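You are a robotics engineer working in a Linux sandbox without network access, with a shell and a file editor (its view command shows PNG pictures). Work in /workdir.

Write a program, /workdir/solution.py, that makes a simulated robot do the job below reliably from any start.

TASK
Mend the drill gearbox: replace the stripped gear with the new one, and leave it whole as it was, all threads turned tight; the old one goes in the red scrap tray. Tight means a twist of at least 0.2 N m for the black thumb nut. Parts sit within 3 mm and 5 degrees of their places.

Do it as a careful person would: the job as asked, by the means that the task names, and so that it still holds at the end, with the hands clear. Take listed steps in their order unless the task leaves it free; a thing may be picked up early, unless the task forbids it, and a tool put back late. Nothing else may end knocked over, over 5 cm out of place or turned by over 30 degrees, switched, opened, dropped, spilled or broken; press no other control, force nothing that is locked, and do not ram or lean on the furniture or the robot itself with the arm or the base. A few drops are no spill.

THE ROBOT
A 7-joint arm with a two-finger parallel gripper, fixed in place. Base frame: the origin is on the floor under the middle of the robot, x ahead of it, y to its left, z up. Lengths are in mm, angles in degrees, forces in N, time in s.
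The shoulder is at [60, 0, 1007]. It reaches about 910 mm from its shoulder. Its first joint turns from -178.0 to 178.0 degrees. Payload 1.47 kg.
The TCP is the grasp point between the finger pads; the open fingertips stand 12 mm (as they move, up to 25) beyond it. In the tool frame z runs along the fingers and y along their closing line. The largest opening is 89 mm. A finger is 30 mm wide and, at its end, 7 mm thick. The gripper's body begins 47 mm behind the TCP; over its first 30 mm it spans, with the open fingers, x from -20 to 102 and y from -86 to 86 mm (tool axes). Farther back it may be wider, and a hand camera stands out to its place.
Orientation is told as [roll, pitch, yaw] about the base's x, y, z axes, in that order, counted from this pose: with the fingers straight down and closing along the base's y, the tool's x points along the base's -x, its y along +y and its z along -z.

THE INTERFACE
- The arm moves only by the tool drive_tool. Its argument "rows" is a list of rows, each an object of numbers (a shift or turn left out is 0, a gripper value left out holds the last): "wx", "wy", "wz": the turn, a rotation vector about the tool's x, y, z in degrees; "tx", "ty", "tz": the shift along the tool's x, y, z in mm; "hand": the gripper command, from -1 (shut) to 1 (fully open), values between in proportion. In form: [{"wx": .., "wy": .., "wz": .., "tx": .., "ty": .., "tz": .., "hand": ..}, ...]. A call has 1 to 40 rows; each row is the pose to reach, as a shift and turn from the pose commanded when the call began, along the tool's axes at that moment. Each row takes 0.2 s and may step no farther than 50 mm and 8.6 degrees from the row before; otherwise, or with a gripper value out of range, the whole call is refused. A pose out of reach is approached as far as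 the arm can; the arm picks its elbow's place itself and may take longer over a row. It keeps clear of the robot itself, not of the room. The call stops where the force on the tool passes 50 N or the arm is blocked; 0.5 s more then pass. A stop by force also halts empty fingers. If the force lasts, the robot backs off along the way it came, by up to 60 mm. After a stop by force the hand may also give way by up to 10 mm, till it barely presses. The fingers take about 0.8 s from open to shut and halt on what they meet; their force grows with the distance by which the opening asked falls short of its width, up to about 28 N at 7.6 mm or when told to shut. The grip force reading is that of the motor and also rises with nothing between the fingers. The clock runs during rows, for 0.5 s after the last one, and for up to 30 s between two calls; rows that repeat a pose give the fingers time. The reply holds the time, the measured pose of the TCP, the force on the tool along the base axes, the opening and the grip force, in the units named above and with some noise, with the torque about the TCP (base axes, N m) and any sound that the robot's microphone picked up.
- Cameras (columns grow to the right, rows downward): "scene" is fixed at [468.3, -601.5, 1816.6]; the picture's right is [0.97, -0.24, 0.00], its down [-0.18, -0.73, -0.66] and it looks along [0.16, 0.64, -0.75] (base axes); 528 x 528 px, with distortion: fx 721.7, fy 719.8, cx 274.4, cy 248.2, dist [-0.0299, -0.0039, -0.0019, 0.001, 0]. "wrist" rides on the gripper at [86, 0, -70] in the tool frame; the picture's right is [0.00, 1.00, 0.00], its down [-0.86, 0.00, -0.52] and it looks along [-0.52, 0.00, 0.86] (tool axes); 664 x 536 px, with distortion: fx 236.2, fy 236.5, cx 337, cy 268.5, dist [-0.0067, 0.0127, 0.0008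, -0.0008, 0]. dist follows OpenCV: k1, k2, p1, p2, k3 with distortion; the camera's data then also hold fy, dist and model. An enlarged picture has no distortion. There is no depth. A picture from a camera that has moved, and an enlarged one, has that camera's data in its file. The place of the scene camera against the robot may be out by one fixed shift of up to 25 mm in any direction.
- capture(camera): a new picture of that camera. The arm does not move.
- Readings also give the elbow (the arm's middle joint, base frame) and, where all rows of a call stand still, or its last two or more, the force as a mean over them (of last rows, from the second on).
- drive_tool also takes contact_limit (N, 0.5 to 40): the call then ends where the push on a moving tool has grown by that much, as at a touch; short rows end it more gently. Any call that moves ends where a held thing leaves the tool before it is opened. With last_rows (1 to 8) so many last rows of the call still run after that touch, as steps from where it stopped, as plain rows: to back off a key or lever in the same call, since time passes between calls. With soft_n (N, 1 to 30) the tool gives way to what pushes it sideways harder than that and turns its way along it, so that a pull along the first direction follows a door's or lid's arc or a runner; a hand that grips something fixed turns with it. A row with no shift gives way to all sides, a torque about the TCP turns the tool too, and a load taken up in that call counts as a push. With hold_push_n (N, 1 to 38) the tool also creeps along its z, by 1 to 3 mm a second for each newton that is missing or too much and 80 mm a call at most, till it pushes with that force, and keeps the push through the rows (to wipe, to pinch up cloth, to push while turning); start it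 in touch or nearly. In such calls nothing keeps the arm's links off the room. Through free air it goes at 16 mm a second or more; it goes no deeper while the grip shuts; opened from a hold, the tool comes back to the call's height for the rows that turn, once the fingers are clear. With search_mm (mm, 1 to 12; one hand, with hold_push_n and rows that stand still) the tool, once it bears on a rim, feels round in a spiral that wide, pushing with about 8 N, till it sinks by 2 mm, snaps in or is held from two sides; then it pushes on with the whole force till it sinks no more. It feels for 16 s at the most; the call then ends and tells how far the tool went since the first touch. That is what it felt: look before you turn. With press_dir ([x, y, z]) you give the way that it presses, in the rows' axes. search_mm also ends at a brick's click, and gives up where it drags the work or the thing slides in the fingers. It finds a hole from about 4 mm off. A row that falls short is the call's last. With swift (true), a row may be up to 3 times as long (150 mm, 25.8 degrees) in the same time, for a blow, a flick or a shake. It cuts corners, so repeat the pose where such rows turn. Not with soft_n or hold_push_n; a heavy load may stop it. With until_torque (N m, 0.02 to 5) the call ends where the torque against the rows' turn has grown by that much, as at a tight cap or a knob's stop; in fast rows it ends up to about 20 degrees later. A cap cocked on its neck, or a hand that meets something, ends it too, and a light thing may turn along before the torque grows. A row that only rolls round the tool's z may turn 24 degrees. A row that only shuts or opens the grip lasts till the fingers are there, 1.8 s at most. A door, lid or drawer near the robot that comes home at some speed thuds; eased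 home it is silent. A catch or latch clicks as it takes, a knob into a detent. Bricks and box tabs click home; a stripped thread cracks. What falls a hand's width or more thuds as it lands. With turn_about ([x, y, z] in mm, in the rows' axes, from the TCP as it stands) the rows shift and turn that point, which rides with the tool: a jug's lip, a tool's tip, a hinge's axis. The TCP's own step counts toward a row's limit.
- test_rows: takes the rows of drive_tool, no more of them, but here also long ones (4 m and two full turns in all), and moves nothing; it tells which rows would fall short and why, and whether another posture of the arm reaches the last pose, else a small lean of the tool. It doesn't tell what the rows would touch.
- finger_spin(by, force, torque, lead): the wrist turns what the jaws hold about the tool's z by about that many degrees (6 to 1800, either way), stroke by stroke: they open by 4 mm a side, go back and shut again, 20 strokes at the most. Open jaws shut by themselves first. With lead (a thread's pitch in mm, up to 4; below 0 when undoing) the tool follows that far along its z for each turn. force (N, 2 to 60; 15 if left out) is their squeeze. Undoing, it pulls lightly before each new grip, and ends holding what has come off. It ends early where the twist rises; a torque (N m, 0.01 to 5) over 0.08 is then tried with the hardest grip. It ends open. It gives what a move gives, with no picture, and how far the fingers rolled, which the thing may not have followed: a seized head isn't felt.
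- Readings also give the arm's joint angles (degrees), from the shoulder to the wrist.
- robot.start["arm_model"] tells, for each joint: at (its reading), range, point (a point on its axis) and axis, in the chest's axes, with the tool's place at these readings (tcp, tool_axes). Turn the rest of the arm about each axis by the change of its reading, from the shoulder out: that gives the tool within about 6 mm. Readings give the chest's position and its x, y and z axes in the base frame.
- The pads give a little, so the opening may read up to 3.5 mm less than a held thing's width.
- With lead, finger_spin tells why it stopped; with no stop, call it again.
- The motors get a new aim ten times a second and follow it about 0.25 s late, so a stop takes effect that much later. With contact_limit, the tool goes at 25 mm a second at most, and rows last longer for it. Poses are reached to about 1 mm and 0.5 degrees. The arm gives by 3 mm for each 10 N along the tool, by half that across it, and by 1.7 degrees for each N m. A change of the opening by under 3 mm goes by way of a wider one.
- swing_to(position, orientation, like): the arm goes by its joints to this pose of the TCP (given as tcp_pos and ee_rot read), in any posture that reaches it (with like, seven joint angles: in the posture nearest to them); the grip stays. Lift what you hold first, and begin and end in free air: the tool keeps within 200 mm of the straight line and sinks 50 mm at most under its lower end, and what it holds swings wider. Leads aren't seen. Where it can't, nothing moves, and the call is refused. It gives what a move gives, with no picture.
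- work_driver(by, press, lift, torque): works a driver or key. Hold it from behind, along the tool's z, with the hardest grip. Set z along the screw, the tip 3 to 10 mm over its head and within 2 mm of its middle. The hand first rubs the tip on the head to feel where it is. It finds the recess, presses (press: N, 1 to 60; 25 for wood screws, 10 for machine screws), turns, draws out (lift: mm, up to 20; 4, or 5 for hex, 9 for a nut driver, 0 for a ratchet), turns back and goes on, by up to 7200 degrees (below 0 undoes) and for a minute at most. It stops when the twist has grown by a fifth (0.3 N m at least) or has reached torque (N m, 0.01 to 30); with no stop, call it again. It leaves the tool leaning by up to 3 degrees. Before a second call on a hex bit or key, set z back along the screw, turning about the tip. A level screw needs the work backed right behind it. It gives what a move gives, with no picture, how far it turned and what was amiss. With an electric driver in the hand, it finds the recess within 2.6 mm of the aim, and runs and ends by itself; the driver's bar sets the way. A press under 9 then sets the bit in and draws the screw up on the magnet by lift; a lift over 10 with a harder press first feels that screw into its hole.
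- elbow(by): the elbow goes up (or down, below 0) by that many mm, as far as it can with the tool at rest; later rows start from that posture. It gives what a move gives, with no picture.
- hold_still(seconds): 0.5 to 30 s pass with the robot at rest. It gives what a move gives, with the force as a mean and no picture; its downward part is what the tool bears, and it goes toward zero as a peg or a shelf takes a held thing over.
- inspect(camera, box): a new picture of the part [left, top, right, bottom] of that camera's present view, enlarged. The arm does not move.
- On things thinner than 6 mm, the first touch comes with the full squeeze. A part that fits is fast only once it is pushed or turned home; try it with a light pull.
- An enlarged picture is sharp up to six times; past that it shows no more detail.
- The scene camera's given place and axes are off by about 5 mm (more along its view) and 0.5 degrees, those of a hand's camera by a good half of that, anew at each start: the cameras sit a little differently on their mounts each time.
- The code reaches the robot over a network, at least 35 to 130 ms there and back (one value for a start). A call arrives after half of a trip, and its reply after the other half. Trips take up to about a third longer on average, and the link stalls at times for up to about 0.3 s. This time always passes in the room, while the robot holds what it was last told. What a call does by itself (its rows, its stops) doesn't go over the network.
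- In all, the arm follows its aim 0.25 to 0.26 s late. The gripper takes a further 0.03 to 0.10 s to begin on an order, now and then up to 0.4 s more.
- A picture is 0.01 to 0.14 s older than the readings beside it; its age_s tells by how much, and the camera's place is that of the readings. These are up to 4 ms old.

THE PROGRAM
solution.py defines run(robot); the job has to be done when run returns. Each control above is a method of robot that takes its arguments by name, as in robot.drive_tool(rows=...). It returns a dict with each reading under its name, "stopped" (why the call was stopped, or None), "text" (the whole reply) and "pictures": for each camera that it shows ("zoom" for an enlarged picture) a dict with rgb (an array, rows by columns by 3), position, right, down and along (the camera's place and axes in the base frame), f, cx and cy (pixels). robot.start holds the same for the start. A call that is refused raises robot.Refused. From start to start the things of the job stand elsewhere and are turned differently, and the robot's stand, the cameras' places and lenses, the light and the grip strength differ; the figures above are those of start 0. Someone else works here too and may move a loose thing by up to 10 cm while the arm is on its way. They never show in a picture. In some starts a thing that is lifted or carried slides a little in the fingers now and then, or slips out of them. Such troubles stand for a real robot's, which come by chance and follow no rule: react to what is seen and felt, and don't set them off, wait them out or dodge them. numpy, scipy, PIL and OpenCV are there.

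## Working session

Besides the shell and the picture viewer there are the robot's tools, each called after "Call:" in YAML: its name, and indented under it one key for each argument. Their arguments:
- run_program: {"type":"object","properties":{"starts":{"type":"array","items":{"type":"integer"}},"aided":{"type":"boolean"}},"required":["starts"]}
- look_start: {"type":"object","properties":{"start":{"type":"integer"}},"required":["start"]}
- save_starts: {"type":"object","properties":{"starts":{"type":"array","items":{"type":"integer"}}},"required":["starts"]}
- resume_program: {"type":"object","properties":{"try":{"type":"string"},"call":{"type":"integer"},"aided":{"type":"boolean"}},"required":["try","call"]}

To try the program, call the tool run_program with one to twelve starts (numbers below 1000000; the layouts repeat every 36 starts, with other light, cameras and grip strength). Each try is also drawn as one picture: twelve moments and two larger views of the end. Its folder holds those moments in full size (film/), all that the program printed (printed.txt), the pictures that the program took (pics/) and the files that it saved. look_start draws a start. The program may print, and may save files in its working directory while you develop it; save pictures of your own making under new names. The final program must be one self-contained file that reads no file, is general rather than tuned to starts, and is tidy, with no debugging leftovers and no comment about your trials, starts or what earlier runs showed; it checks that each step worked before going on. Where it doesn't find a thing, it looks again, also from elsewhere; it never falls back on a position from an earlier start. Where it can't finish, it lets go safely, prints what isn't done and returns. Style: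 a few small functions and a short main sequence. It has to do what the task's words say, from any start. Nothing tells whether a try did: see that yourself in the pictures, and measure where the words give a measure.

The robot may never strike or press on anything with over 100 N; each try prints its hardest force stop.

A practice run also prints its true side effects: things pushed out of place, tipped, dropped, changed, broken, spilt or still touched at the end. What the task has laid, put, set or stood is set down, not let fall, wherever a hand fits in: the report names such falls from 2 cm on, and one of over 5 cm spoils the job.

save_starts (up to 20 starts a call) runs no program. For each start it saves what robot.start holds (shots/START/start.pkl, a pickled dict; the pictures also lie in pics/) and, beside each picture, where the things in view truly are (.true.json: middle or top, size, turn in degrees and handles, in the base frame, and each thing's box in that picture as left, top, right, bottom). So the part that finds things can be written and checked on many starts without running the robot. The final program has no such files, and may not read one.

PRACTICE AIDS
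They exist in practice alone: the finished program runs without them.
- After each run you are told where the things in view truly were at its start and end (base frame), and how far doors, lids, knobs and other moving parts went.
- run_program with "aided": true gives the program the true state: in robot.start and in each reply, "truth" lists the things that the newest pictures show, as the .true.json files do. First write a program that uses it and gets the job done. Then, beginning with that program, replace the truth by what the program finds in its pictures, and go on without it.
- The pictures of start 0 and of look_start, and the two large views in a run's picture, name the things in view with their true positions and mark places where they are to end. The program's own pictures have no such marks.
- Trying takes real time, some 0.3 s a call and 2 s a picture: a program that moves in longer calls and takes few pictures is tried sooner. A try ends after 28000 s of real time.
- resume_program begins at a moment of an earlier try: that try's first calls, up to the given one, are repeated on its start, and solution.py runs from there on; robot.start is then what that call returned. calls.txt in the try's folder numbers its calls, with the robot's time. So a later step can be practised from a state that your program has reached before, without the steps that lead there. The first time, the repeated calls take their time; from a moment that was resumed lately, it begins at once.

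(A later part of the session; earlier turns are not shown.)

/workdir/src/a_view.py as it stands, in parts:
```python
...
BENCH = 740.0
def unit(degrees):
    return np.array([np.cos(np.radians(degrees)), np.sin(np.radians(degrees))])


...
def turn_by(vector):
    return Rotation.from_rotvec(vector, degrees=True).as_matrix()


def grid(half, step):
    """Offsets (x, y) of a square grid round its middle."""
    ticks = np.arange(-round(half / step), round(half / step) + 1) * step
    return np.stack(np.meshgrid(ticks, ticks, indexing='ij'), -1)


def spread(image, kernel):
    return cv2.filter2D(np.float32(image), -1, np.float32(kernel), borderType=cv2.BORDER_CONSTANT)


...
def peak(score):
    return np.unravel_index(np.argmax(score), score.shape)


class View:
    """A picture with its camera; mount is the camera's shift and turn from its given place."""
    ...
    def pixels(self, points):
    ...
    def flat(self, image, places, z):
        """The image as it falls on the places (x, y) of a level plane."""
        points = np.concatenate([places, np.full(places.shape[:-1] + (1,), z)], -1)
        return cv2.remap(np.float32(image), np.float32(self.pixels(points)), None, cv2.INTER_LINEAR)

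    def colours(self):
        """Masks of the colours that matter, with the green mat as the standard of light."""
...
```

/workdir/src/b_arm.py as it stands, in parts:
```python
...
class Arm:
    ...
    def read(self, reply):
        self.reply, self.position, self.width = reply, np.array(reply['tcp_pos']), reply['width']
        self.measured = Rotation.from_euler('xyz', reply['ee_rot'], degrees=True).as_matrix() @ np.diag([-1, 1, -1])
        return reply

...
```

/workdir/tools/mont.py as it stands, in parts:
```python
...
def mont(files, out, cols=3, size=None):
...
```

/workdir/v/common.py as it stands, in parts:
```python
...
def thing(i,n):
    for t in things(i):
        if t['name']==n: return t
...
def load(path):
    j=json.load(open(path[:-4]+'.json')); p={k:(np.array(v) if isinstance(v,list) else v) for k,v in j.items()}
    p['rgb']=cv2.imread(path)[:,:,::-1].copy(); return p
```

View /workdir/view/a.png

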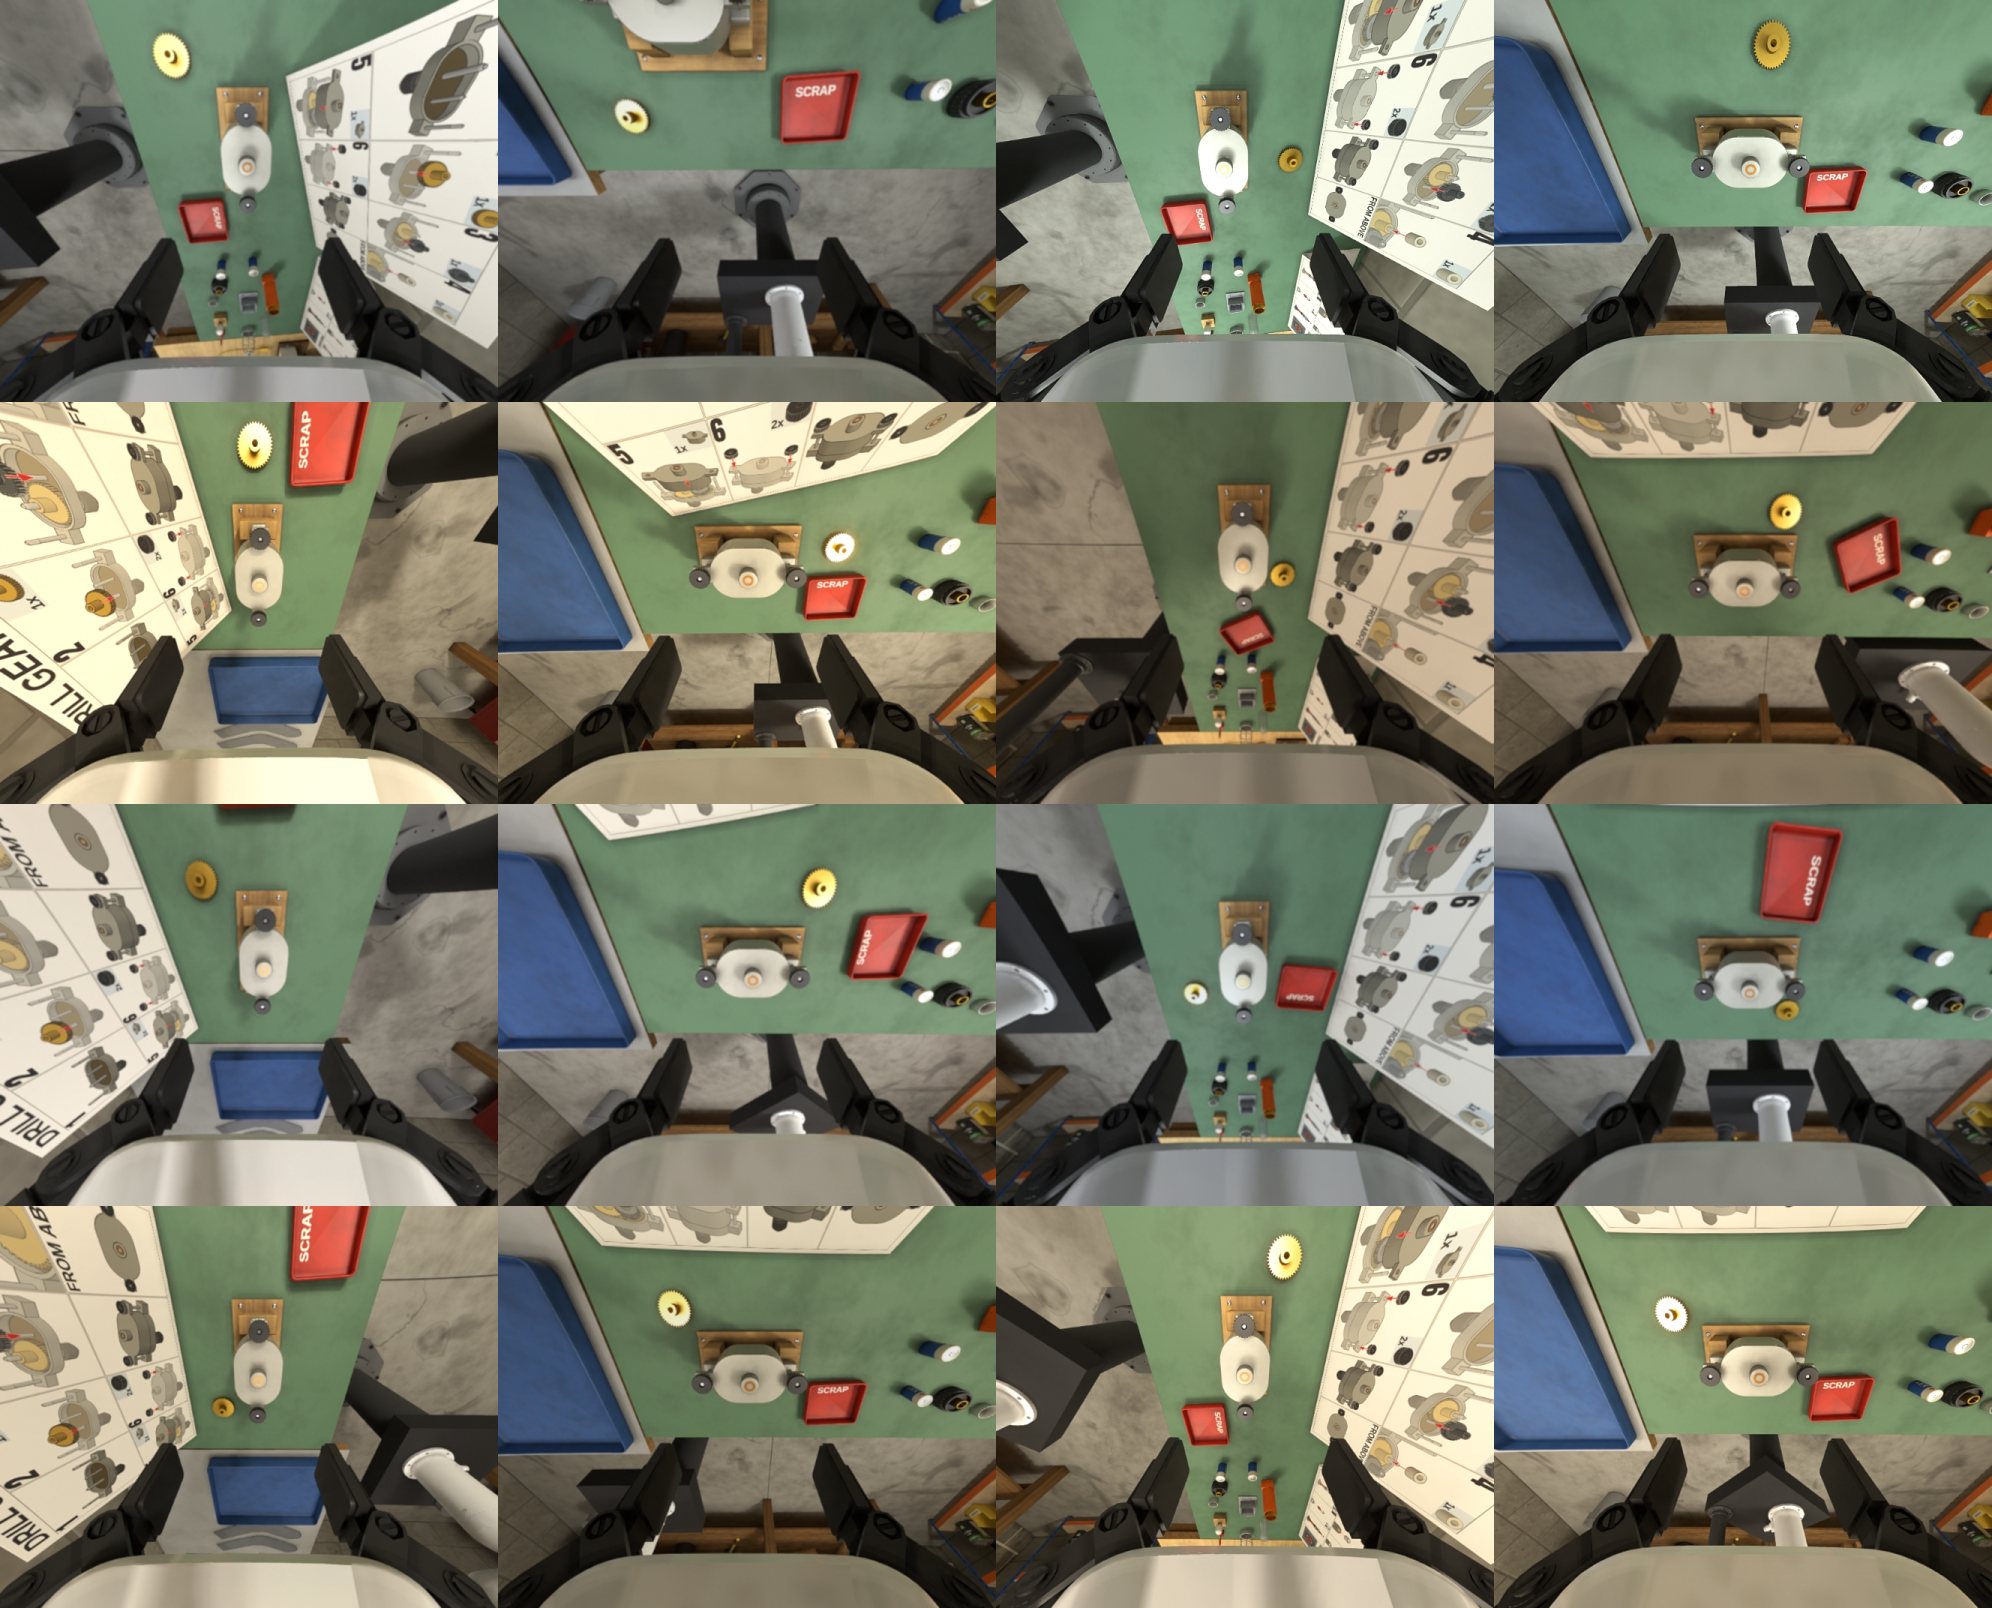

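```bash
cd /workdir/v && cat > t3.py <<'E'
from common import *
exec(open('/workdir/src/a_view.py').read())
ims=[]
for i in (2,7,10):
    L=pickle.load(open(f'/workdir/runs/022_start{i}/log.pkl','rb'))
    ims+= [p['rgb'][:,:,::-1] for t,p,r in L['log'] if not t.startswith('wide')]
mont(ims,'/workdir/view/a.png',4,440)
E
python3 t3.py
```

```text
(no output)
```

View /workdir/view/a.png

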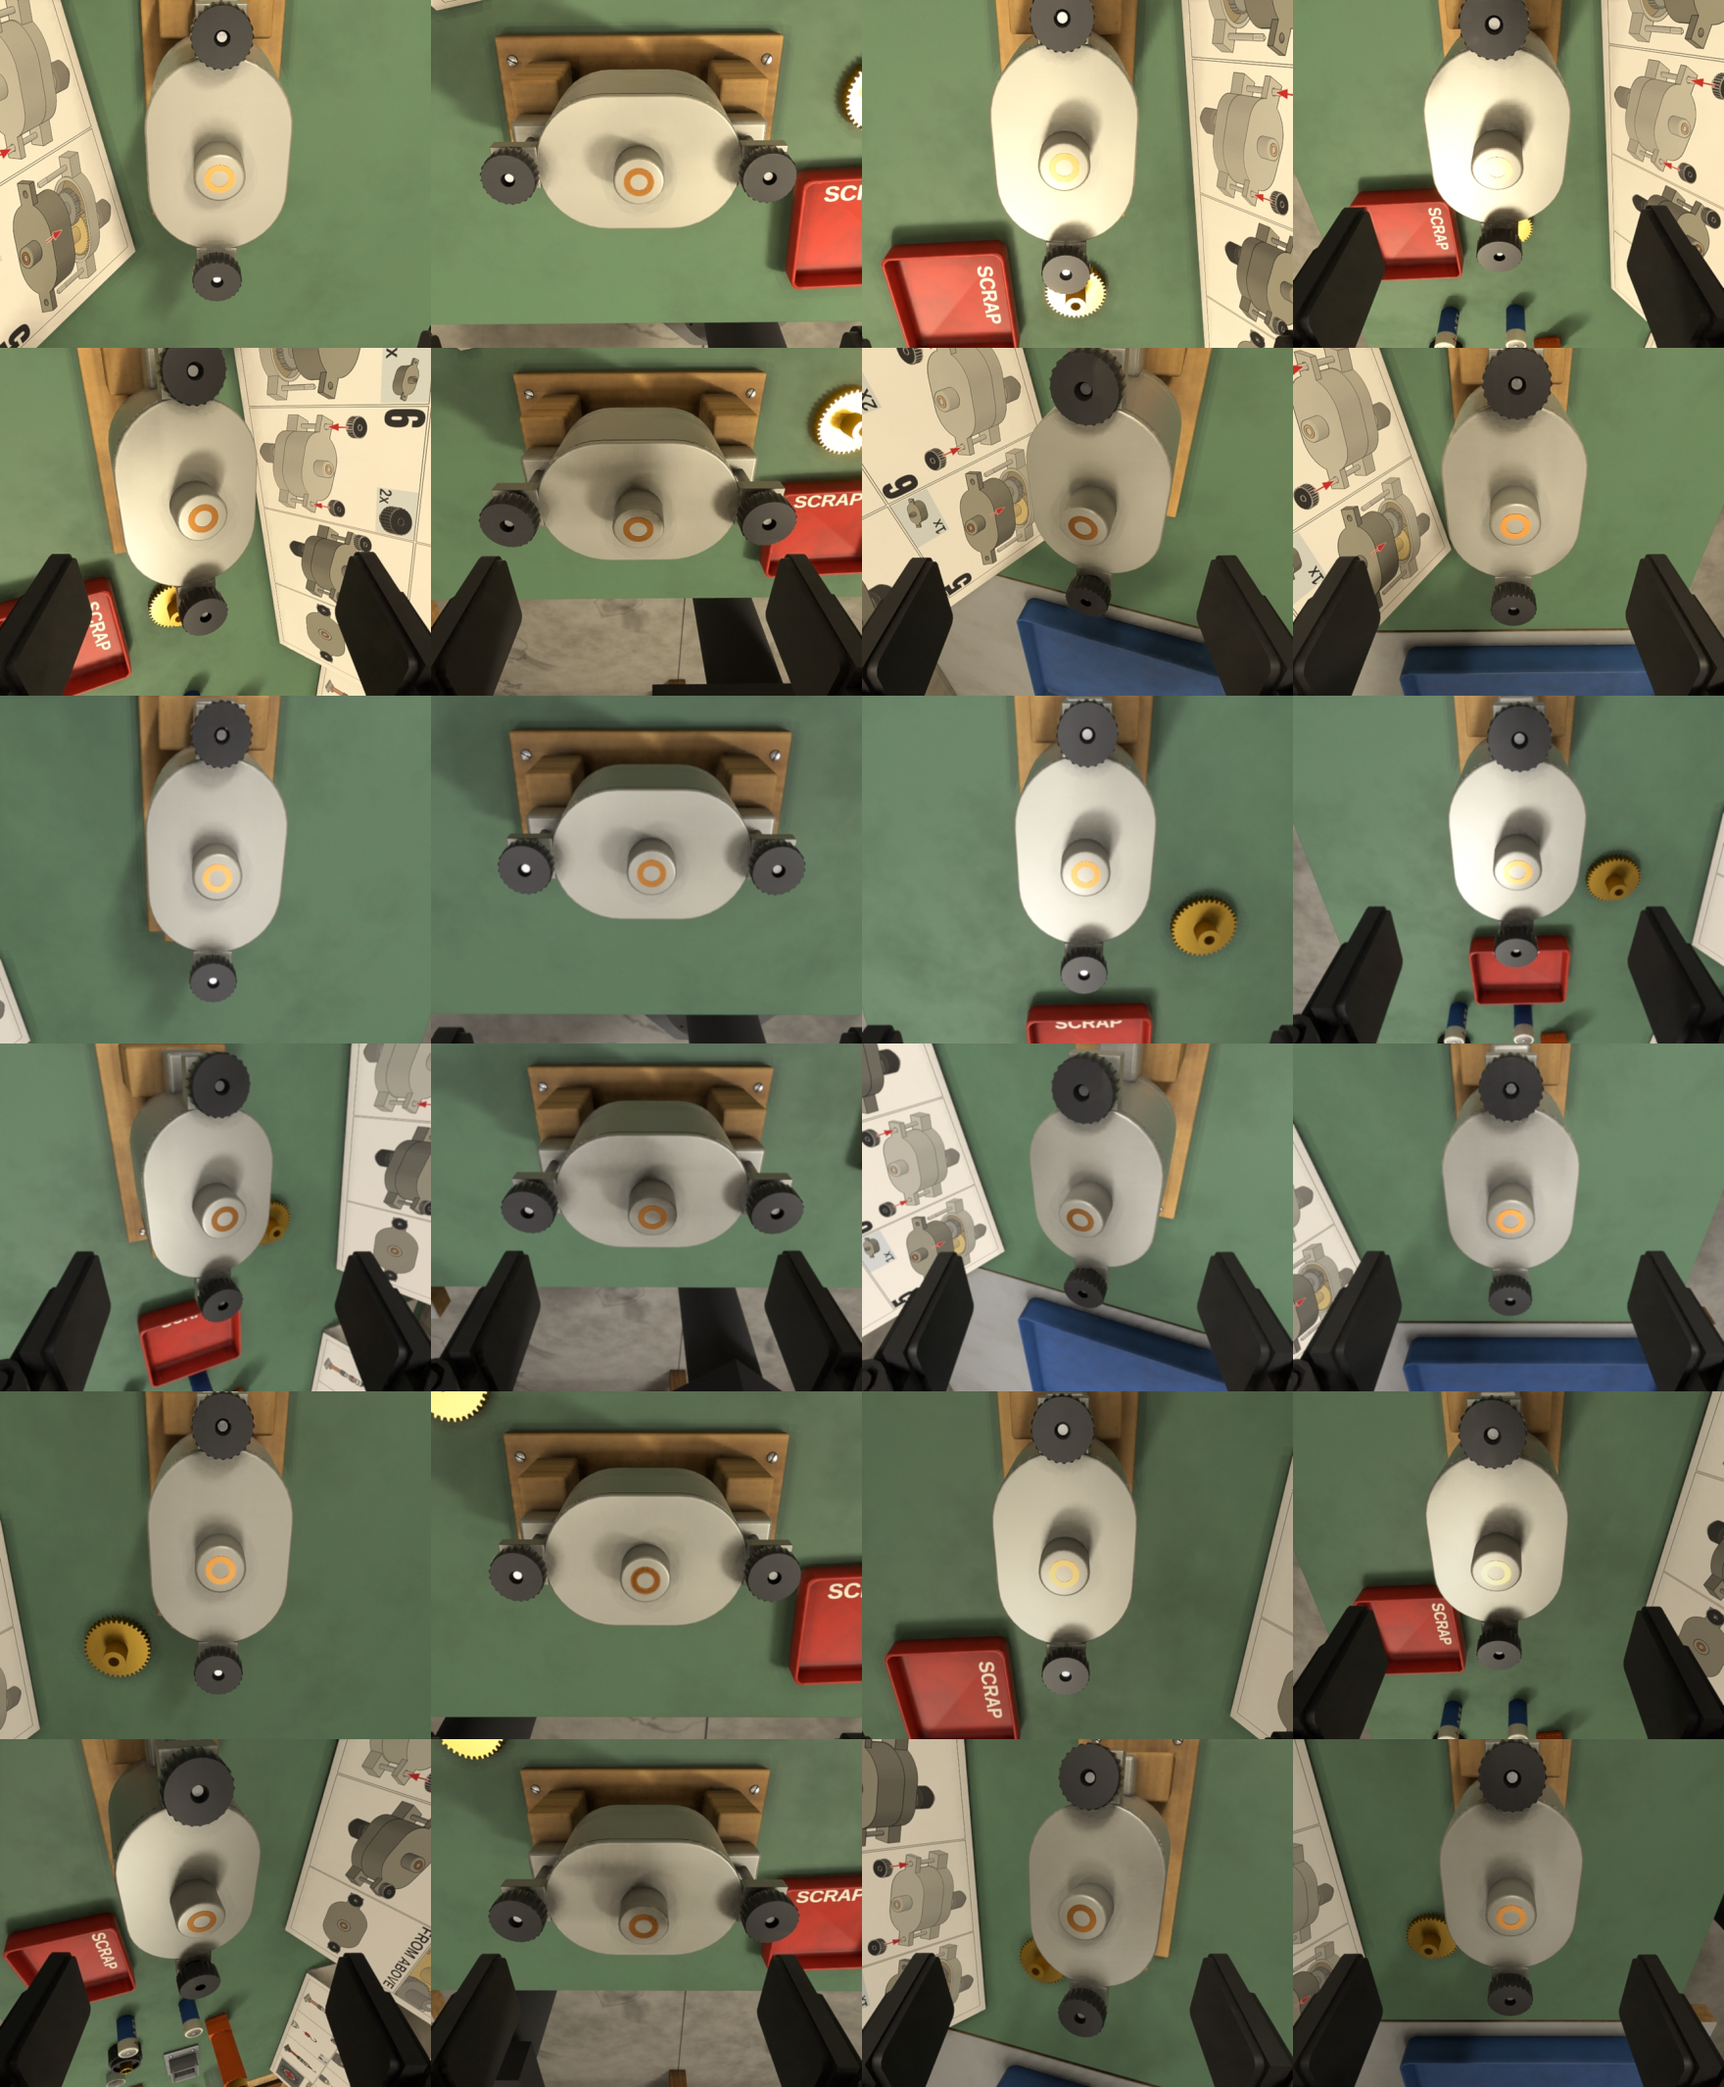

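```bash
cd /workdir && cat >> src/a_view.py <<'E'


def find_rings(view, guess, radii, reach, step=0.2):
    """The middle of level, concentric circles within reach of the guess, and the share of them that shows."""
    offsets = grid(max(radii) + reach + 1, step)
    image = cv2.GaussianBlur(view.flat(np.sqrt(view.rgb + 4), guess[:2] + offsets, guess[2]), (0, 0), 1.2)
    gx, gy = np.gradient(image, axis=(0, 1))
    strength = (gx * gx + gy * gy).sum(-1)
    edges = ((gx + 1j * gy) ** 2).sum(-1) / (strength + 0.01)
    around = grid(max(radii) + 1, step) @ [1, 1j]
    rings = [np.exp(-0.5 * ((abs(around) - radius) / step) ** 2) for radius in radii]
    kernel = sum(ring / ring.sum() for ring in rings) * np.exp(2j * np.angle(around)) / len(radii)
    score = spread(edges.real, kernel.real) + spread(edges.imag, kernel.imag)
    i, j = peak(np.where(np.abs(offsets).max(-1) <= reach, score, -1))
    weights = np.maximum(score[i - 3:i + 4, j - 3:j + 4] - 0.85 * abs(score[i, j]), 0)[..., None] + 1e-9
    middle = (offsets[i - 3:i + 4, j - 3:j + 4] * weights).sum((0, 1)) / weights.sum()
    return guess + np.r_[middle, 0], score[i, j]
E
cd v && cat > t4.py <<'E'
from common import *
exec(open('/workdir/src/a_view.py').read())
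ims=[]
def radial(v,c,R=15):
    r=np.arange(0.5,R,0.05); a=np.radians(np.arange(0,360,2))
    P=c[:2]+np.stack([np.outer(r,np.cos(a)),np.outer(r,np.sin(a))],-1)
    im=v.flat(np.sqrt(v.rgb+4),P,c[2]); g=np.linalg.norm(np.gradient(im,axis=0),axis=-1)
    p=np.median(g,1); from scipy.signal import find_peaks
    k,_=find_peaks(p,prominence=p.max()*0.1); return r[k]
for i in (2,7,10):
    L=pickle.load(open(f'/workdir/runs/022_start{i}/log.pkl','rb'))
    c=np.array(thing(i,'gearbox cover')['centre']); yaw=thing(i,'gearbox cover')['yaw']
    for t,p,r in L['log']:
        if t.startswith('wide'): continue
        v=View(p); out=[]
        for s,z,rad in ((0,886,(3.5,6.3)),(61,883,(3.3,13)),(-61,883,(3.3,13))):
            g=np.r_[c[:2]+s*unit(yaw),z]
            m,sc=find_rings(v,g,rad,7); out.append(f'{(m-g)[:2]} {sc:.2f} {radial(v,m)}')
        print(i,t,' | '.join(out))
E
python3 t4.py
```

```text
2 hi0 [ 3.15 -1.32] 0.76 [ 4.   7.  10.8 11.6] | [ 3.45 -1.89] 0.74 [ 1.95  2.35  3.25 12.35] | [ 3.01 -1.23] 0.68 [ 3.3 12.4]
2 hi1 [2.58 2.11] 0.87 [ 4.   7.  11.3] | [3.16 2.11] 0.67 [ 1.05  3.25 12.35] | [2.19 2.65] 0.71 [ 0.65  0.9   3.2  12.55]
2 hi2 [-1.21  1.42] 0.64 [ 3.95  7.1  10.85 11.55] | [-0.98  1.12] 0.73 [ 3.25 12.5 ] | [-1.39  1.76] 0.61 [ 2.    3.25 12.3 ]
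2 lo0 [-0.38  1.46] 0.30 [ 7.15 10.8 ] | [-0.29  0.81] 0.73 [ 3.1  12.45] | [-0.76  2.05] 0.64 [ 1.8   2.25  3.25 12.4 ]
2 lo1 [-0.51  1.37] 0.83 [ 3.95  7.05 11.55] | [-0.4   1.14] 0.74 [ 3.25 12.35] | [-1.11  1.89] 0.71 [ 1.7   2.35  3.25 12.3  12.65]
2 lo2 [2.02 1.35] 0.81 [ 4.    7.05 11.35] | [2.99 1.21] 0.71 [ 3.2  12.25] | [1.7 2. ] 0.73 [ 3.3  12.65]
2 lo3 [ 2.18 -1.18] 0.79 [ 3.9   7.05 11.15] | [ 2.05 -2.29] 0.70 [ 1.2   1.5   3.25 12.45 12.8 ] | [ 1.95 -0.34] 0.58 [ 3.2 12.6]
2 lo4 [ 2.44 -1.65] 0.84 [ 4.   7.1 10.7 11.3] | [ 2.69 -2.43] 0.78 [ 1.8   2.2   3.2  12.85] | [ 2.35 -1.63] 0.68 [ 1.2   3.45 12.75]
7 hi0 [1.77 4.01] 0.89 [ 3.95  6.85 10.55 11.3 ] | [2.86 4.89] 0.61 [ 2.2   2.85 12.4 ] | [0.32 2.54] 0.63 [ 1.45  3.3  11.8 ]
7 hi1 [-1.76  0.22] 0.96 [ 3.9   6.7  10.85] | [0.07 1.25] 0.65 [ 1.75  2.5   3.05 11.8 ] | [-2.89 -1.52] 0.64 [ 1.75  2.5   3.15 11.75]
7 hi2 [ 1.55 -2.67] 0.90 [ 3.85  6.65 10.45 11.1 ] | [ 3.26 -0.94] 0.64 [ 1.25  3.2  11.9 ] | [ 0.28 -3.92] 0.67 [ 2.35  3.   11.85 12.45]
7 lo0 [ 2.76 -0.78] 0.85 [ 3.65  6.75 10.1  10.85] | [5.56 1.86] 0.63 [ 2.8 11.6] | [ 0.56 -3.06] 0.60 [ 1.75  2.25  3.05 11.65]
7 lo1 [ 2.08 -1.57] 0.97 [ 3.85  6.65 10.9 ] | [4.32 0.88] 0.58 [ 3.   11.65] | [ 0.02 -3.18] 0.64 [ 1.55  3.25 12.15]
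7 lo2 [-0.7  -0.71] 0.94 [ 3.8   6.55 10.8 ] | [2.04 1.06] 0.55 [ 0.95  3.05 11.5  12.15] | [-2.61 -3.27] 0.57 [ 0.9   2.95 12.1 ]
7 lo3 [-0.75  1.85] 0.98 [ 3.75  6.55 11.15] | [1.38 4.23] 0.58 [ 1.2   3.1  11.85] | [-3.81 -0.91] 0.44 [ 1.25  2.95 11.95]
7 lo4 [-0.15  2.59] 0.95 [ 3.7  6.6 10.7] | [1.86 4.42] 0.59 [ 1.7   2.2   3.15 12.05] | [-2.72  0.01] 0.61 [ 3.   12.15]
10 hi0 [2.99 1.42] 0.86 [ 4.05  7.   10.75 11.45] | [3.   1.34] 0.72 [ 1.95  3.25 12.8 ] | [3.   0.95] 0.66 [ 0.75  3.25 12.15]
10 hi1 [-1.02  1.48] 0.93 [ 4.    6.9  11.15] | [-0.82  1.83] 0.65 [ 1.25  3.2  12.25] | [-0.82  1.31] 0.65 [ 1.05  3.2  12.25]
10 hi2 [-1.55 -2.43] 0.67 [ 3.8   7.05 10.7  11.35] | [-1.59 -2.11] 0.67 [ 3.15 12.35] | [-1.49 -2.54] 0.70 [ 1.95  2.25  3.3  12.25]
10 lo0 [-1.35 -2.7 ] 0.49 [ 3.7   6.7  10.95] | [-1.74 -1.96] 0.66 [ 2.95 12.15] | [-1.64 -2.78] 0.72 [ 1.75  2.1   2.3   3.3  12.2  12.75]
10 lo1 [-2.16 -1.88] 0.89 [ 3.9   6.95 11.4 ] | [-2.26 -0.83] 0.72 [ 2.9 12.1] | [-2.35 -1.98] 0.65 [ 1.15  3.15 12.   12.2  12.55]
10 lo2 [-1.08  1.7 ] 0.88 [ 3.95  6.9  11.3 ] | [-0.74  2.01] 0.69 [ 3.2 12.2] | [-0.53  1.12] 0.70 [ 3.2 12.5]
10 lo3 [3.23 1.67] 0.85 [ 3.95  6.95 10.65 11.5 ] | [2.87 1.71] 0.78 [ 1.75  2.35  3.2  12.2  12.65] | [3.09 1.05] 0.70 [ 3.35 12.55]
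10 lo4 [3.08 1.35] 0.86 [ 4.1   7.   11.15] | [3.04 1.09] 0.75 [ 1.85  2.25  3.1  12.75] | [3.12 0.51] 0.69 [ 3.25 12.55]
```

```bash
cd /workdir/v && cat > t5.py <<'E'
from common import *
import time
exec(open('/workdir/src/a_view.py').read())
RINGS=((4,7),(3.25,12.5),(3.25,12.5))
def marks(q):
    c=q[:2]; return np.array([np.r_[c+q[4:6],q[2]+146+q[6]],np.r_[c+(61+q[7])*unit(q[3]),q[2]+143],np.r_[c-(61+q[7])*unit(q[3]),q[2]+143]])
def calibrate(pics,c,axis,free=False):
    x=np.r_[np.zeros(6),c,BENCH,axis,0,0,0,0]
    for reach in (12,2):
        seen=[]
        for p in pics:
            v=View(p,x[:6])
            for k,m in enumerate(marks(x[6:])):
                f,s=find_rings(v,m,RINGS[k],reach)
                if s>0.45: seen.append((p,k,v.pixels(f),((f-v.position)@v.axes[:,2])/p['f']))
        def res(x):
            M=marks(x[6:])
            return np.r_[np.concatenate([(View(p,x[:6]).pixels(M[k])-uv)*sc for p,k,uv,sc in seen]),x[:3]*0.01,x[3:6]*0.1,x[12:]*(0.01 if free else 10)]
        o=least_squares(res,x,loss='soft_l1',f_scale=0.15); x=o.x
    return x,len(seen),np.sqrt(np.mean(o.fun[:-8]**2))
for i in (2,7,10,1,13,8):
    L=pickle.load(open(f'/workdir/runs/022_start{i}/log.pkl','rb'))
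    c=np.array(thing(i,'gearbox cover')['centre']); yaw=thing(i,'gearbox cover')['yaw']
    d={t:p for t,p,r in L['log']}
    for sub,free in (('hi0 hi1 hi2 lo0 lo1 lo2 lo3 lo4',True),('hi0 hi1 hi2 lo0 lo1 lo2 lo3 lo4',False),('hi0 hi1 hi2 lo1 lo2 lo3',False),('lo0 lo1 lo2 lo3 lo4',False),('hi0 hi1 hi2 lo0 lo2 lo4',False)):
        t=time.time(); x,n,e=calibrate([d[k] for k in sub.split()],c[:2],yaw,free)
        print(i,len(sub.split()),x[:6],x[6:8]-c[:2],(x[8]-740).round(2),(x[9]-yaw).round(2),x[10:],n,round(e,3),round(time.time()-t,1))
E
python3 t5.py
```

```text
2 8 [0.26 1.5  2.85 0.19 0.45 0.22] [ 1.01 -0.05] -0.73 0.24 [ 0.01  0.    0.23 -0.18] 23 0.111 1.3
2 8 [0.26 1.31 2.41 0.13 0.44 0.22] [ 1.   -0.03] -0.7 0.24 [ 0.01  0.01  0.   -0.  ] 23 0.121 1.6
2 6 [0.06 1.14 2.41 0.09 0.5  0.17] [0.98 0.01] -0.66 0.31 [ 0.  0.  0. -0.] 18 0.086 1.1
2 5 [-0.71  1.09  2.48  0.04  0.8  -0.18] [ 0.96 -0.16] -0.61 0.77 [0.03 0.04 0.   0.  ] 14 0.118 0.8
2 6 [ 0.8  -0.73  5.94  0.16  0.27  0.49] [ 1.05 -0.03] -4.88 -0.09 [-0.03  0.01  0.   -0.  ] 17 0.12 1.0
7 8 [-2.78 -0.94 -7.6   0.02  0.14 -0.46] [1.31 0.56] -0.66 0.5 [0.01 0.   0.41 0.07] 24 0.184 1.5
7 8 [-3.2  -0.91 -7.48  0.02  0.28 -0.67] [1.3  0.53] -0.49 0.76 [0.03 0.03 0.   0.  ] 24 0.205 2.3
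7 6 [-3.86 -1.36 -7.17 -0.05  0.51 -1.09] [1.34 0.41] -0.78 1.27 [ 0.01 -0.01  0.   -0.  ] 18 0.156 1.3
7 5 [-2.56 -1.55 -7.41 -0.29  0.09 -0.07] [1.16 0.59] -0.11 0.15 [ 0.02  0.06  0.   -0.  ] 15 0.194 1.1
7 6 [-3.57 -4.14 -1.95  0.03  0.36 -0.68] [1.36 0.65] -6.87 0.82 [0.   0.03 0.   0.  ] 18 0.186 1.5
10 8 [ 2.28 -2.05 -0.09  0.01  0.05 -0.35] [ 0.77 -0.69] -1.19 0.33 [ 0.02  0.01  0.34 -0.27] 24 0.131 1.3
10 8 [ 2.48 -2.41 -0.8  -0.09 -0.02 -0.28] [ 0.76 -0.66] -1.08 0.24 [-0.01 -0.01  0.   -0.  ] 24 0.152 1.5
10 6 [ 2.78 -2.38 -0.77 -0.07 -0.1  -0.23] [ 0.82 -0.65] -1.17 0.17 [-0.03 -0.03  0.   -0.  ] 18 0.114 0.9
10 5 [ 3.06 -2.73 -0.52 -0.17 -0.23 -0.13] [ 0.78 -0.69] -1.23 -0.0 [-0.01 -0.06  0.   -0.  ] 15 0.156 0.9
10 6 [ 0.83 -6.06  5.18 -0.11  0.51 -1.06] [ 0.74 -0.73] -8.06 1.18 [-0.01 -0.    0.   -0.  ] 18 0.144 1.0
1 8 [ 1.32 -0.57 -3.96 -0.05  0.29 -0.08] [0.55 1.31] -0.99 0.24 [ 0.    0.03  0.18 -0.02] 24 0.104 1.6
1 8 [ 1.34 -0.62 -3.99 -0.06  0.29 -0.04] [0.55 1.3 ] -0.96 0.19 [ 0.    0.04  0.   -0.  ] 24 0.113 1.7
1 6 [ 1.3  -0.81 -3.87 -0.09  0.3  -0.08] [0.58 1.3 ] -1.0 0.25 [-0.01  0.05  0.   -0.  ] 18 0.102 1.3
1 5 [ 1.58 -1.17 -3.66 -0.25  0.22  0.33] [0.51 1.17] -1.04 -0.2 [0.   0.01 0.   0.  ] 15 0.095 0.9
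1 6 [ 1.19  0.2  -5.25 -0.05  0.32  0.01] [0.51 1.33] 0.44 0.16 [-0.01  0.    0.    0.  ] 18 0.097 1.4
13 8 [-3.22  1.47  1.09  0.14 -0.54 -0.01] [-0.63  0.51] -1.11 -0.24 [-0.03 -0.01  0.28 -0.08] 21 0.099 1.2
13 8 [-2.88  1.2   0.77  0.06 -0.66  0.18] [-0.65  0.5 ] -1.0 -0.46 [-0.02 -0.04  0.   -0.  ] 21 0.11 1.1
13 6 [-2.63  1.14  0.72  0.05 -0.73  0.21] [-0.64  0.51] -1.03 -0.52 [-0.01 -0.05  0.   -0.  ] 16 0.078 0.9
13 5 [-3.6   1.04  0.94 -0.02 -0.41 -0.03] [-0.69  0.51] -0.94 -0.2 [-0.01 -0.05  0.   -0.  ] 13 0.107 0.8
13 6 [-2.32 -0.92  4.06  0.03 -0.88  0.59] [-0.69  0.44] -4.85 -0.93 [-0.05 -0.03  0.   -0.  ] 16 0.1 1.1
8 8 [-1.84 -1.71 -3.78  0.08 -0.01 -0.23] [ 1.28 -0.09] -1.71 0.59 [-0.01 -0.03  0.43  0.08] 24 0.168 1.5
8 8 [-1.75 -1.73 -3.74  0.08 -0.04 -0.19] [ 1.29 -0.06] -1.61 0.53 [-0.03 -0.06  0.    0.  ] 24 0.188 1.9
8 6 [-2.29 -1.9  -3.45  0.08  0.12 -0.41] [ 1.41 -0.06] -1.9 0.8 [-0.06 -0.01  0.    0.  ] 18 0.129 1.1
8 5 [-2.08 -2.77 -3.18 -0.37  0.1  -0.35] [ 1.25 -0.24] -1.33 0.77 [-0.04  0.01  0.    0.  ] 15 0.169 1.0
8 6 [ -0.56   5.72 -15.91   0.09  -0.4    0.38] [1.27 0.02] 12.79 -0.12 [-0.09 -0.05  0.    0.  ] 18 0.18 1.3
```

```bash
cd /workdir/v && cat > t6.py <<'E'
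from common import *
import time
exec(open('/workdir/src/a_view.py').read())
exec(open('t5.py').read().split('for i in (2,7')[0].split("read())\n")[1])
for i in (2,7,10,1,13,8):
    L=pickle.load(open(f'/workdir/runs/022_start{i}/log.pkl','rb'))
    c=np.array(thing(i,'gearbox cover')['centre']); yaw=thing(i,'gearbox cover')['yaw']
    items=[(p,r) for t,p,r in L['log'] if not t.startswith('wide')]
    x,n,e=calibrate([p for p,r in items],c[:2],yaw,True)
    seen=[]
    for p,r in items:
        v=View(p,x[:6])
        for k,m in enumerate(marks(x[6:])):
            f,s=find_rings(v,m,RINGS[k],2)
            if s>0.45: seen.append((p,k,v.pixels(f),((f-v.position)@v.axes[:,2])/p['f'],np.array(r['tcp_pos'])))
    def mod(p,tcp,e):
        R=turn_by(e[:3]); q=dict(p)
        q['position']=tcp+R@(p['position']-tcp)
        for k in ('right','down','along'): q[k]=R@p[k]
        q['f']=p['f']*(1+e[3]/100); return q
    for w in ([10,10,10,10],[.01,.01,.01,10],[10,10,10,.01],[.01,.01,.01,.01]):
        def res(y):
            x=y[:14]; M=marks(x[6:])
            return np.r_[np.concatenate([(View(mod(p,tcp,y[14:]),x[:6]).pixels(M[k])-uv)*sc for p,k,uv,sc,tcp in seen]),x[:3]*0.01,x[3:6]*0.1,x[12:]*0.01,y[14:]*w]
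        o=least_squares(res,np.r_[x,0,0,0,0],loss='soft_l1',f_scale=0.15); y=o.x
        print(i,y[:6],y[6:8]-c[:2],(y[8]-740).round(2),(y[9]-yaw).round(2),y[10:14],y[14:],np.sqrt(np.mean(o.fun[:-12]**2)).round(3))
E
python3 t6.py
```

```text
2 [0.29 1.52 2.84 0.19 0.44 0.23] [ 1.   -0.07] -0.72 0.22 [ 0.01  0.01  0.23 -0.18] [-0.01  0.   -0.    0.  ] 0.11
2 [0.42 1.59 2.57 0.19 0.4  0.32] [ 0.96 -0.28] -0.61 -0.4 [ 0.01  0.02  0.24 -0.11] [-0.12  0.06 -0.52 -0.  ] 0.089
2 [0.23 1.71 2.45 0.24 0.45 0.21] [ 1.   -0.07] -0.72 0.25 [ 0.01 -0.    0.3  -0.27] [-0.01  0.   -0.    0.37] 0.11
2 [0.45 1.5  2.74 0.17 0.39 0.33] [ 0.96 -0.29] -0.6 -0.44 [ 0.01  0.03  0.2  -0.07] [-0.12  0.06 -0.54 -0.16] 0.088
7 [-2.67 -0.91 -7.67  0.02  0.1  -0.42] [1.29 0.57] -0.62 0.45 [ 0.02 -0.01  0.44  0.09] [-0.    0.02  0.   -0.  ] 0.186
7 [-2.19 -0.94 -8.22 -0.05 -0.07 -0.16] [1.1  0.79] -0.29 1.02 [ 0.02 -0.05  0.45  0.17] [ 0.07  0.14  0.87 -0.  ] 0.156
7 [-2.51 -1.35 -6.33 -0.11  0.04 -0.37] [1.29 0.57] -0.58 0.39 [ 0.02 -0.01  0.29  0.24] [-0.    0.01  0.   -0.99] 0.179
7 [-2.25 -1.19 -7.51 -0.12 -0.05 -0.2 ] [1.11 0.78] -0.28 1.06 [ 0.02 -0.04  0.35  0.26] [ 0.07  0.13  0.86 -0.5 ] 0.153
10 [ 2.33 -2.07 -0.08  0.01  0.03 -0.32] [ 0.77 -0.71] -1.22 0.3 [ 0.02  0.01  0.34 -0.26] [-0.01 -0.   -0.    0.  ] 0.129
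10 [ 3.13 -2.22  0.04  0.   -0.23  0.07] [ 0.74 -0.93] -1.43 -0.71 [ 0.02  0.02  0.33 -0.24] [-0.15  0.02 -0.54  0.  ] 0.109
10 [ 2.13 -1.72 -0.97  0.11  0.1  -0.43] [ 0.77 -0.71] -1.23 0.43 [ 0.04  0.02  0.47 -0.4 ] [-0.01 -0.   -0.    0.71] 0.127
10 [ 2.92 -1.94 -0.56  0.08 -0.16 -0.04] [ 0.73 -0.92] -1.41 -0.57 [ 0.03  0.03  0.44 -0.36] [-0.15  0.02 -0.53  0.5 ] 0.106
1 [ 1.41 -0.53 -3.87 -0.04  0.26 -0.04] [0.54 1.28] -1.0 0.18 [ 0.    0.05  0.17 -0.05] [-0.01  0.    0.   -0.  ] 0.106
1 [ 2.32 -0.69 -3.79 -0.1  -0.05  0.38] [0.45 1.02] -0.98 -0.29 [ 0.01  0.04  0.14 -0.05] [-0.16  0.01  0.05 -0.  ] 0.086
1 [ 1.37 -0.76 -3.01 -0.1   0.28 -0.02] [0.54 1.28] -1.0 0.16 [ 0.01  0.04  0.09 -0.02] [-0.01  0.    0.   -0.54] 0.103
1 [ 2.27 -0.81 -3.33 -0.13 -0.03  0.37] [0.47 1.03] -0.99 -0.28 [ 0.01  0.04  0.09 -0.02] [-0.15  0.01  0.05 -0.29] 0.084
13 [-3.24  1.49  1.09  0.14 -0.53 -0.02] [-0.64  0.51] -1.09 -0.23 [-0.04 -0.01  0.28 -0.09] [ 0.    0.01 -0.   -0.  ] 0.098
13 [-3.42  1.57  1.03  0.15 -0.47 -0.07] [-0.76  0.47] -0.96 -0.32 [-0.02 -0.02  0.26 -0.13] [-0.02  0.07 -0.17 -0.  ] 0.088
13 [-3.24  1.42  1.37  0.12 -0.53 -0.01] [-0.63  0.51] -1.09 -0.23 [-0.04 -0.01  0.26 -0.06] [ 0.    0.01 -0.   -0.2 ] 0.098
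13 [-3.41  1.55  1.09  0.14 -0.47 -0.07] [-0.76  0.47] -0.96 -0.32 [-0.02 -0.02  0.25 -0.12] [-0.02  0.07 -0.17 -0.04] 0.088
8 [-1.8  -1.66 -3.76  0.09 -0.02 -0.23] [ 1.27 -0.09] -1.7 0.57 [-0.   -0.02  0.43  0.05] [-0.    0.01 -0.   -0.  ] 0.167
8 [-1.58 -1.57 -4.57  0.07 -0.08 -0.06] [ 1.02 -0.03] -1.37 -0.61 [-0.   -0.    0.44  0.24] [-0.07  0.08 -1.   -0.  ] 0.142
8 [-1.85 -1.88 -3.24  0.03 -0.01 -0.25] [ 1.25 -0.11] -1.68 0.6 [-0.01 -0.02  0.36  0.17] [-0.    0.01 -0.   -0.45] 0.166
8 [-1.58 -1.6  -4.5   0.06 -0.08 -0.06] [ 1.02 -0.03] -1.36 -0.61 [-0.   -0.    0.43  0.26] [-0.07  0.08 -1.   -0.06] 0.142
```

```bash
cd /workdir/v && cat > t7.py <<'E'
from common import *
import time
exec(open('/workdir/src/a_view.py').read())
ims=[]
for i in (2,7,10,1,13,8,6):
    L=pickle.load(open(f'/workdir/runs/022_start{i}/log.pkl','rb'))
    c=np.array(thing(i,'gearbox cover')['centre']); yaw=thing(i,'gearbox cover')['yaw']; out=yaw+90
    V=[View(p) for t,p,r in L['log'] if t.startswith('wide')]
    g=grid(450,3); P=c[:2]+g[...,:1]*unit(out)+g[...,1:]*unit(out+90)
    M=[v.colours() for v in V]
    mat=sum(v.flat(m['mat'],P,740)>0.5 for v,m in zip(V,M))
    o=np.zeros(mat.shape+(3,),np.uint8); o[...,1]=mat*80
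    red=sum(v.flat(m['red'],P,752)>0.5 for v,m in zip(V,M)); o[...,2]=red*80
    ims.append(o[::-1,::-1])
    # foot line
    far=np.array([[g[np.nonzero(mat[:,j])[0].max(),j,0],g[0,j,1]] for j in range(110,191)])
    k=np.polyfit(far[20:-20,1],far[20:-20,0],1)
    res=[]
    for ang in range(50,76,2):
        s,t=np.meshgrid(np.arange(5,140.),np.arange(-100,100.),indexing='ij')
        n=np.array([1,-k[0]])/np.hypot(1,k[0])
        u=k[1]+k[0]*t+n[0]*s*np.cos(np.radians(ang)); vv=t+n[1]*s*np.cos(np.radians(ang))
        X=np.concatenate([c[:2]+u[...,None]*unit(out)+vv[...,None]*unit(out+90),740+s[...,None]*np.sin(np.radians(ang))],-1)
        a,b=[cv2.remap(v.rgb[...,1],np.float32(v.pixels(X)),None,1) for v in (V[0],V[2])]
        res.append(np.corrcoef(a.ravel(),b.ravel())[0,1])
    print(i,k,np.degrees(np.arctan(k[0])).round(1),50+2*np.argmax(res),np.max(res).round(2))
mont(ims,'/workdir/view/a.png',4,450)
E
python3 t7.py
```

```text
2 [-0.19 88.17] -10.7 60 0.58
7 [ -0.13 185.2 ] -7.2 68 0.85
10 [  0.01 155.63] 0.7 64 0.76
1 [ -0.02 203.34] -1.3 70 0.64
13 [ -0.02 168.59] -1.0 60 0.43
8 [  0. 213.] 0.0 68 0.81
6 [ -0.03 157.17] -2.0 56 0.9
```

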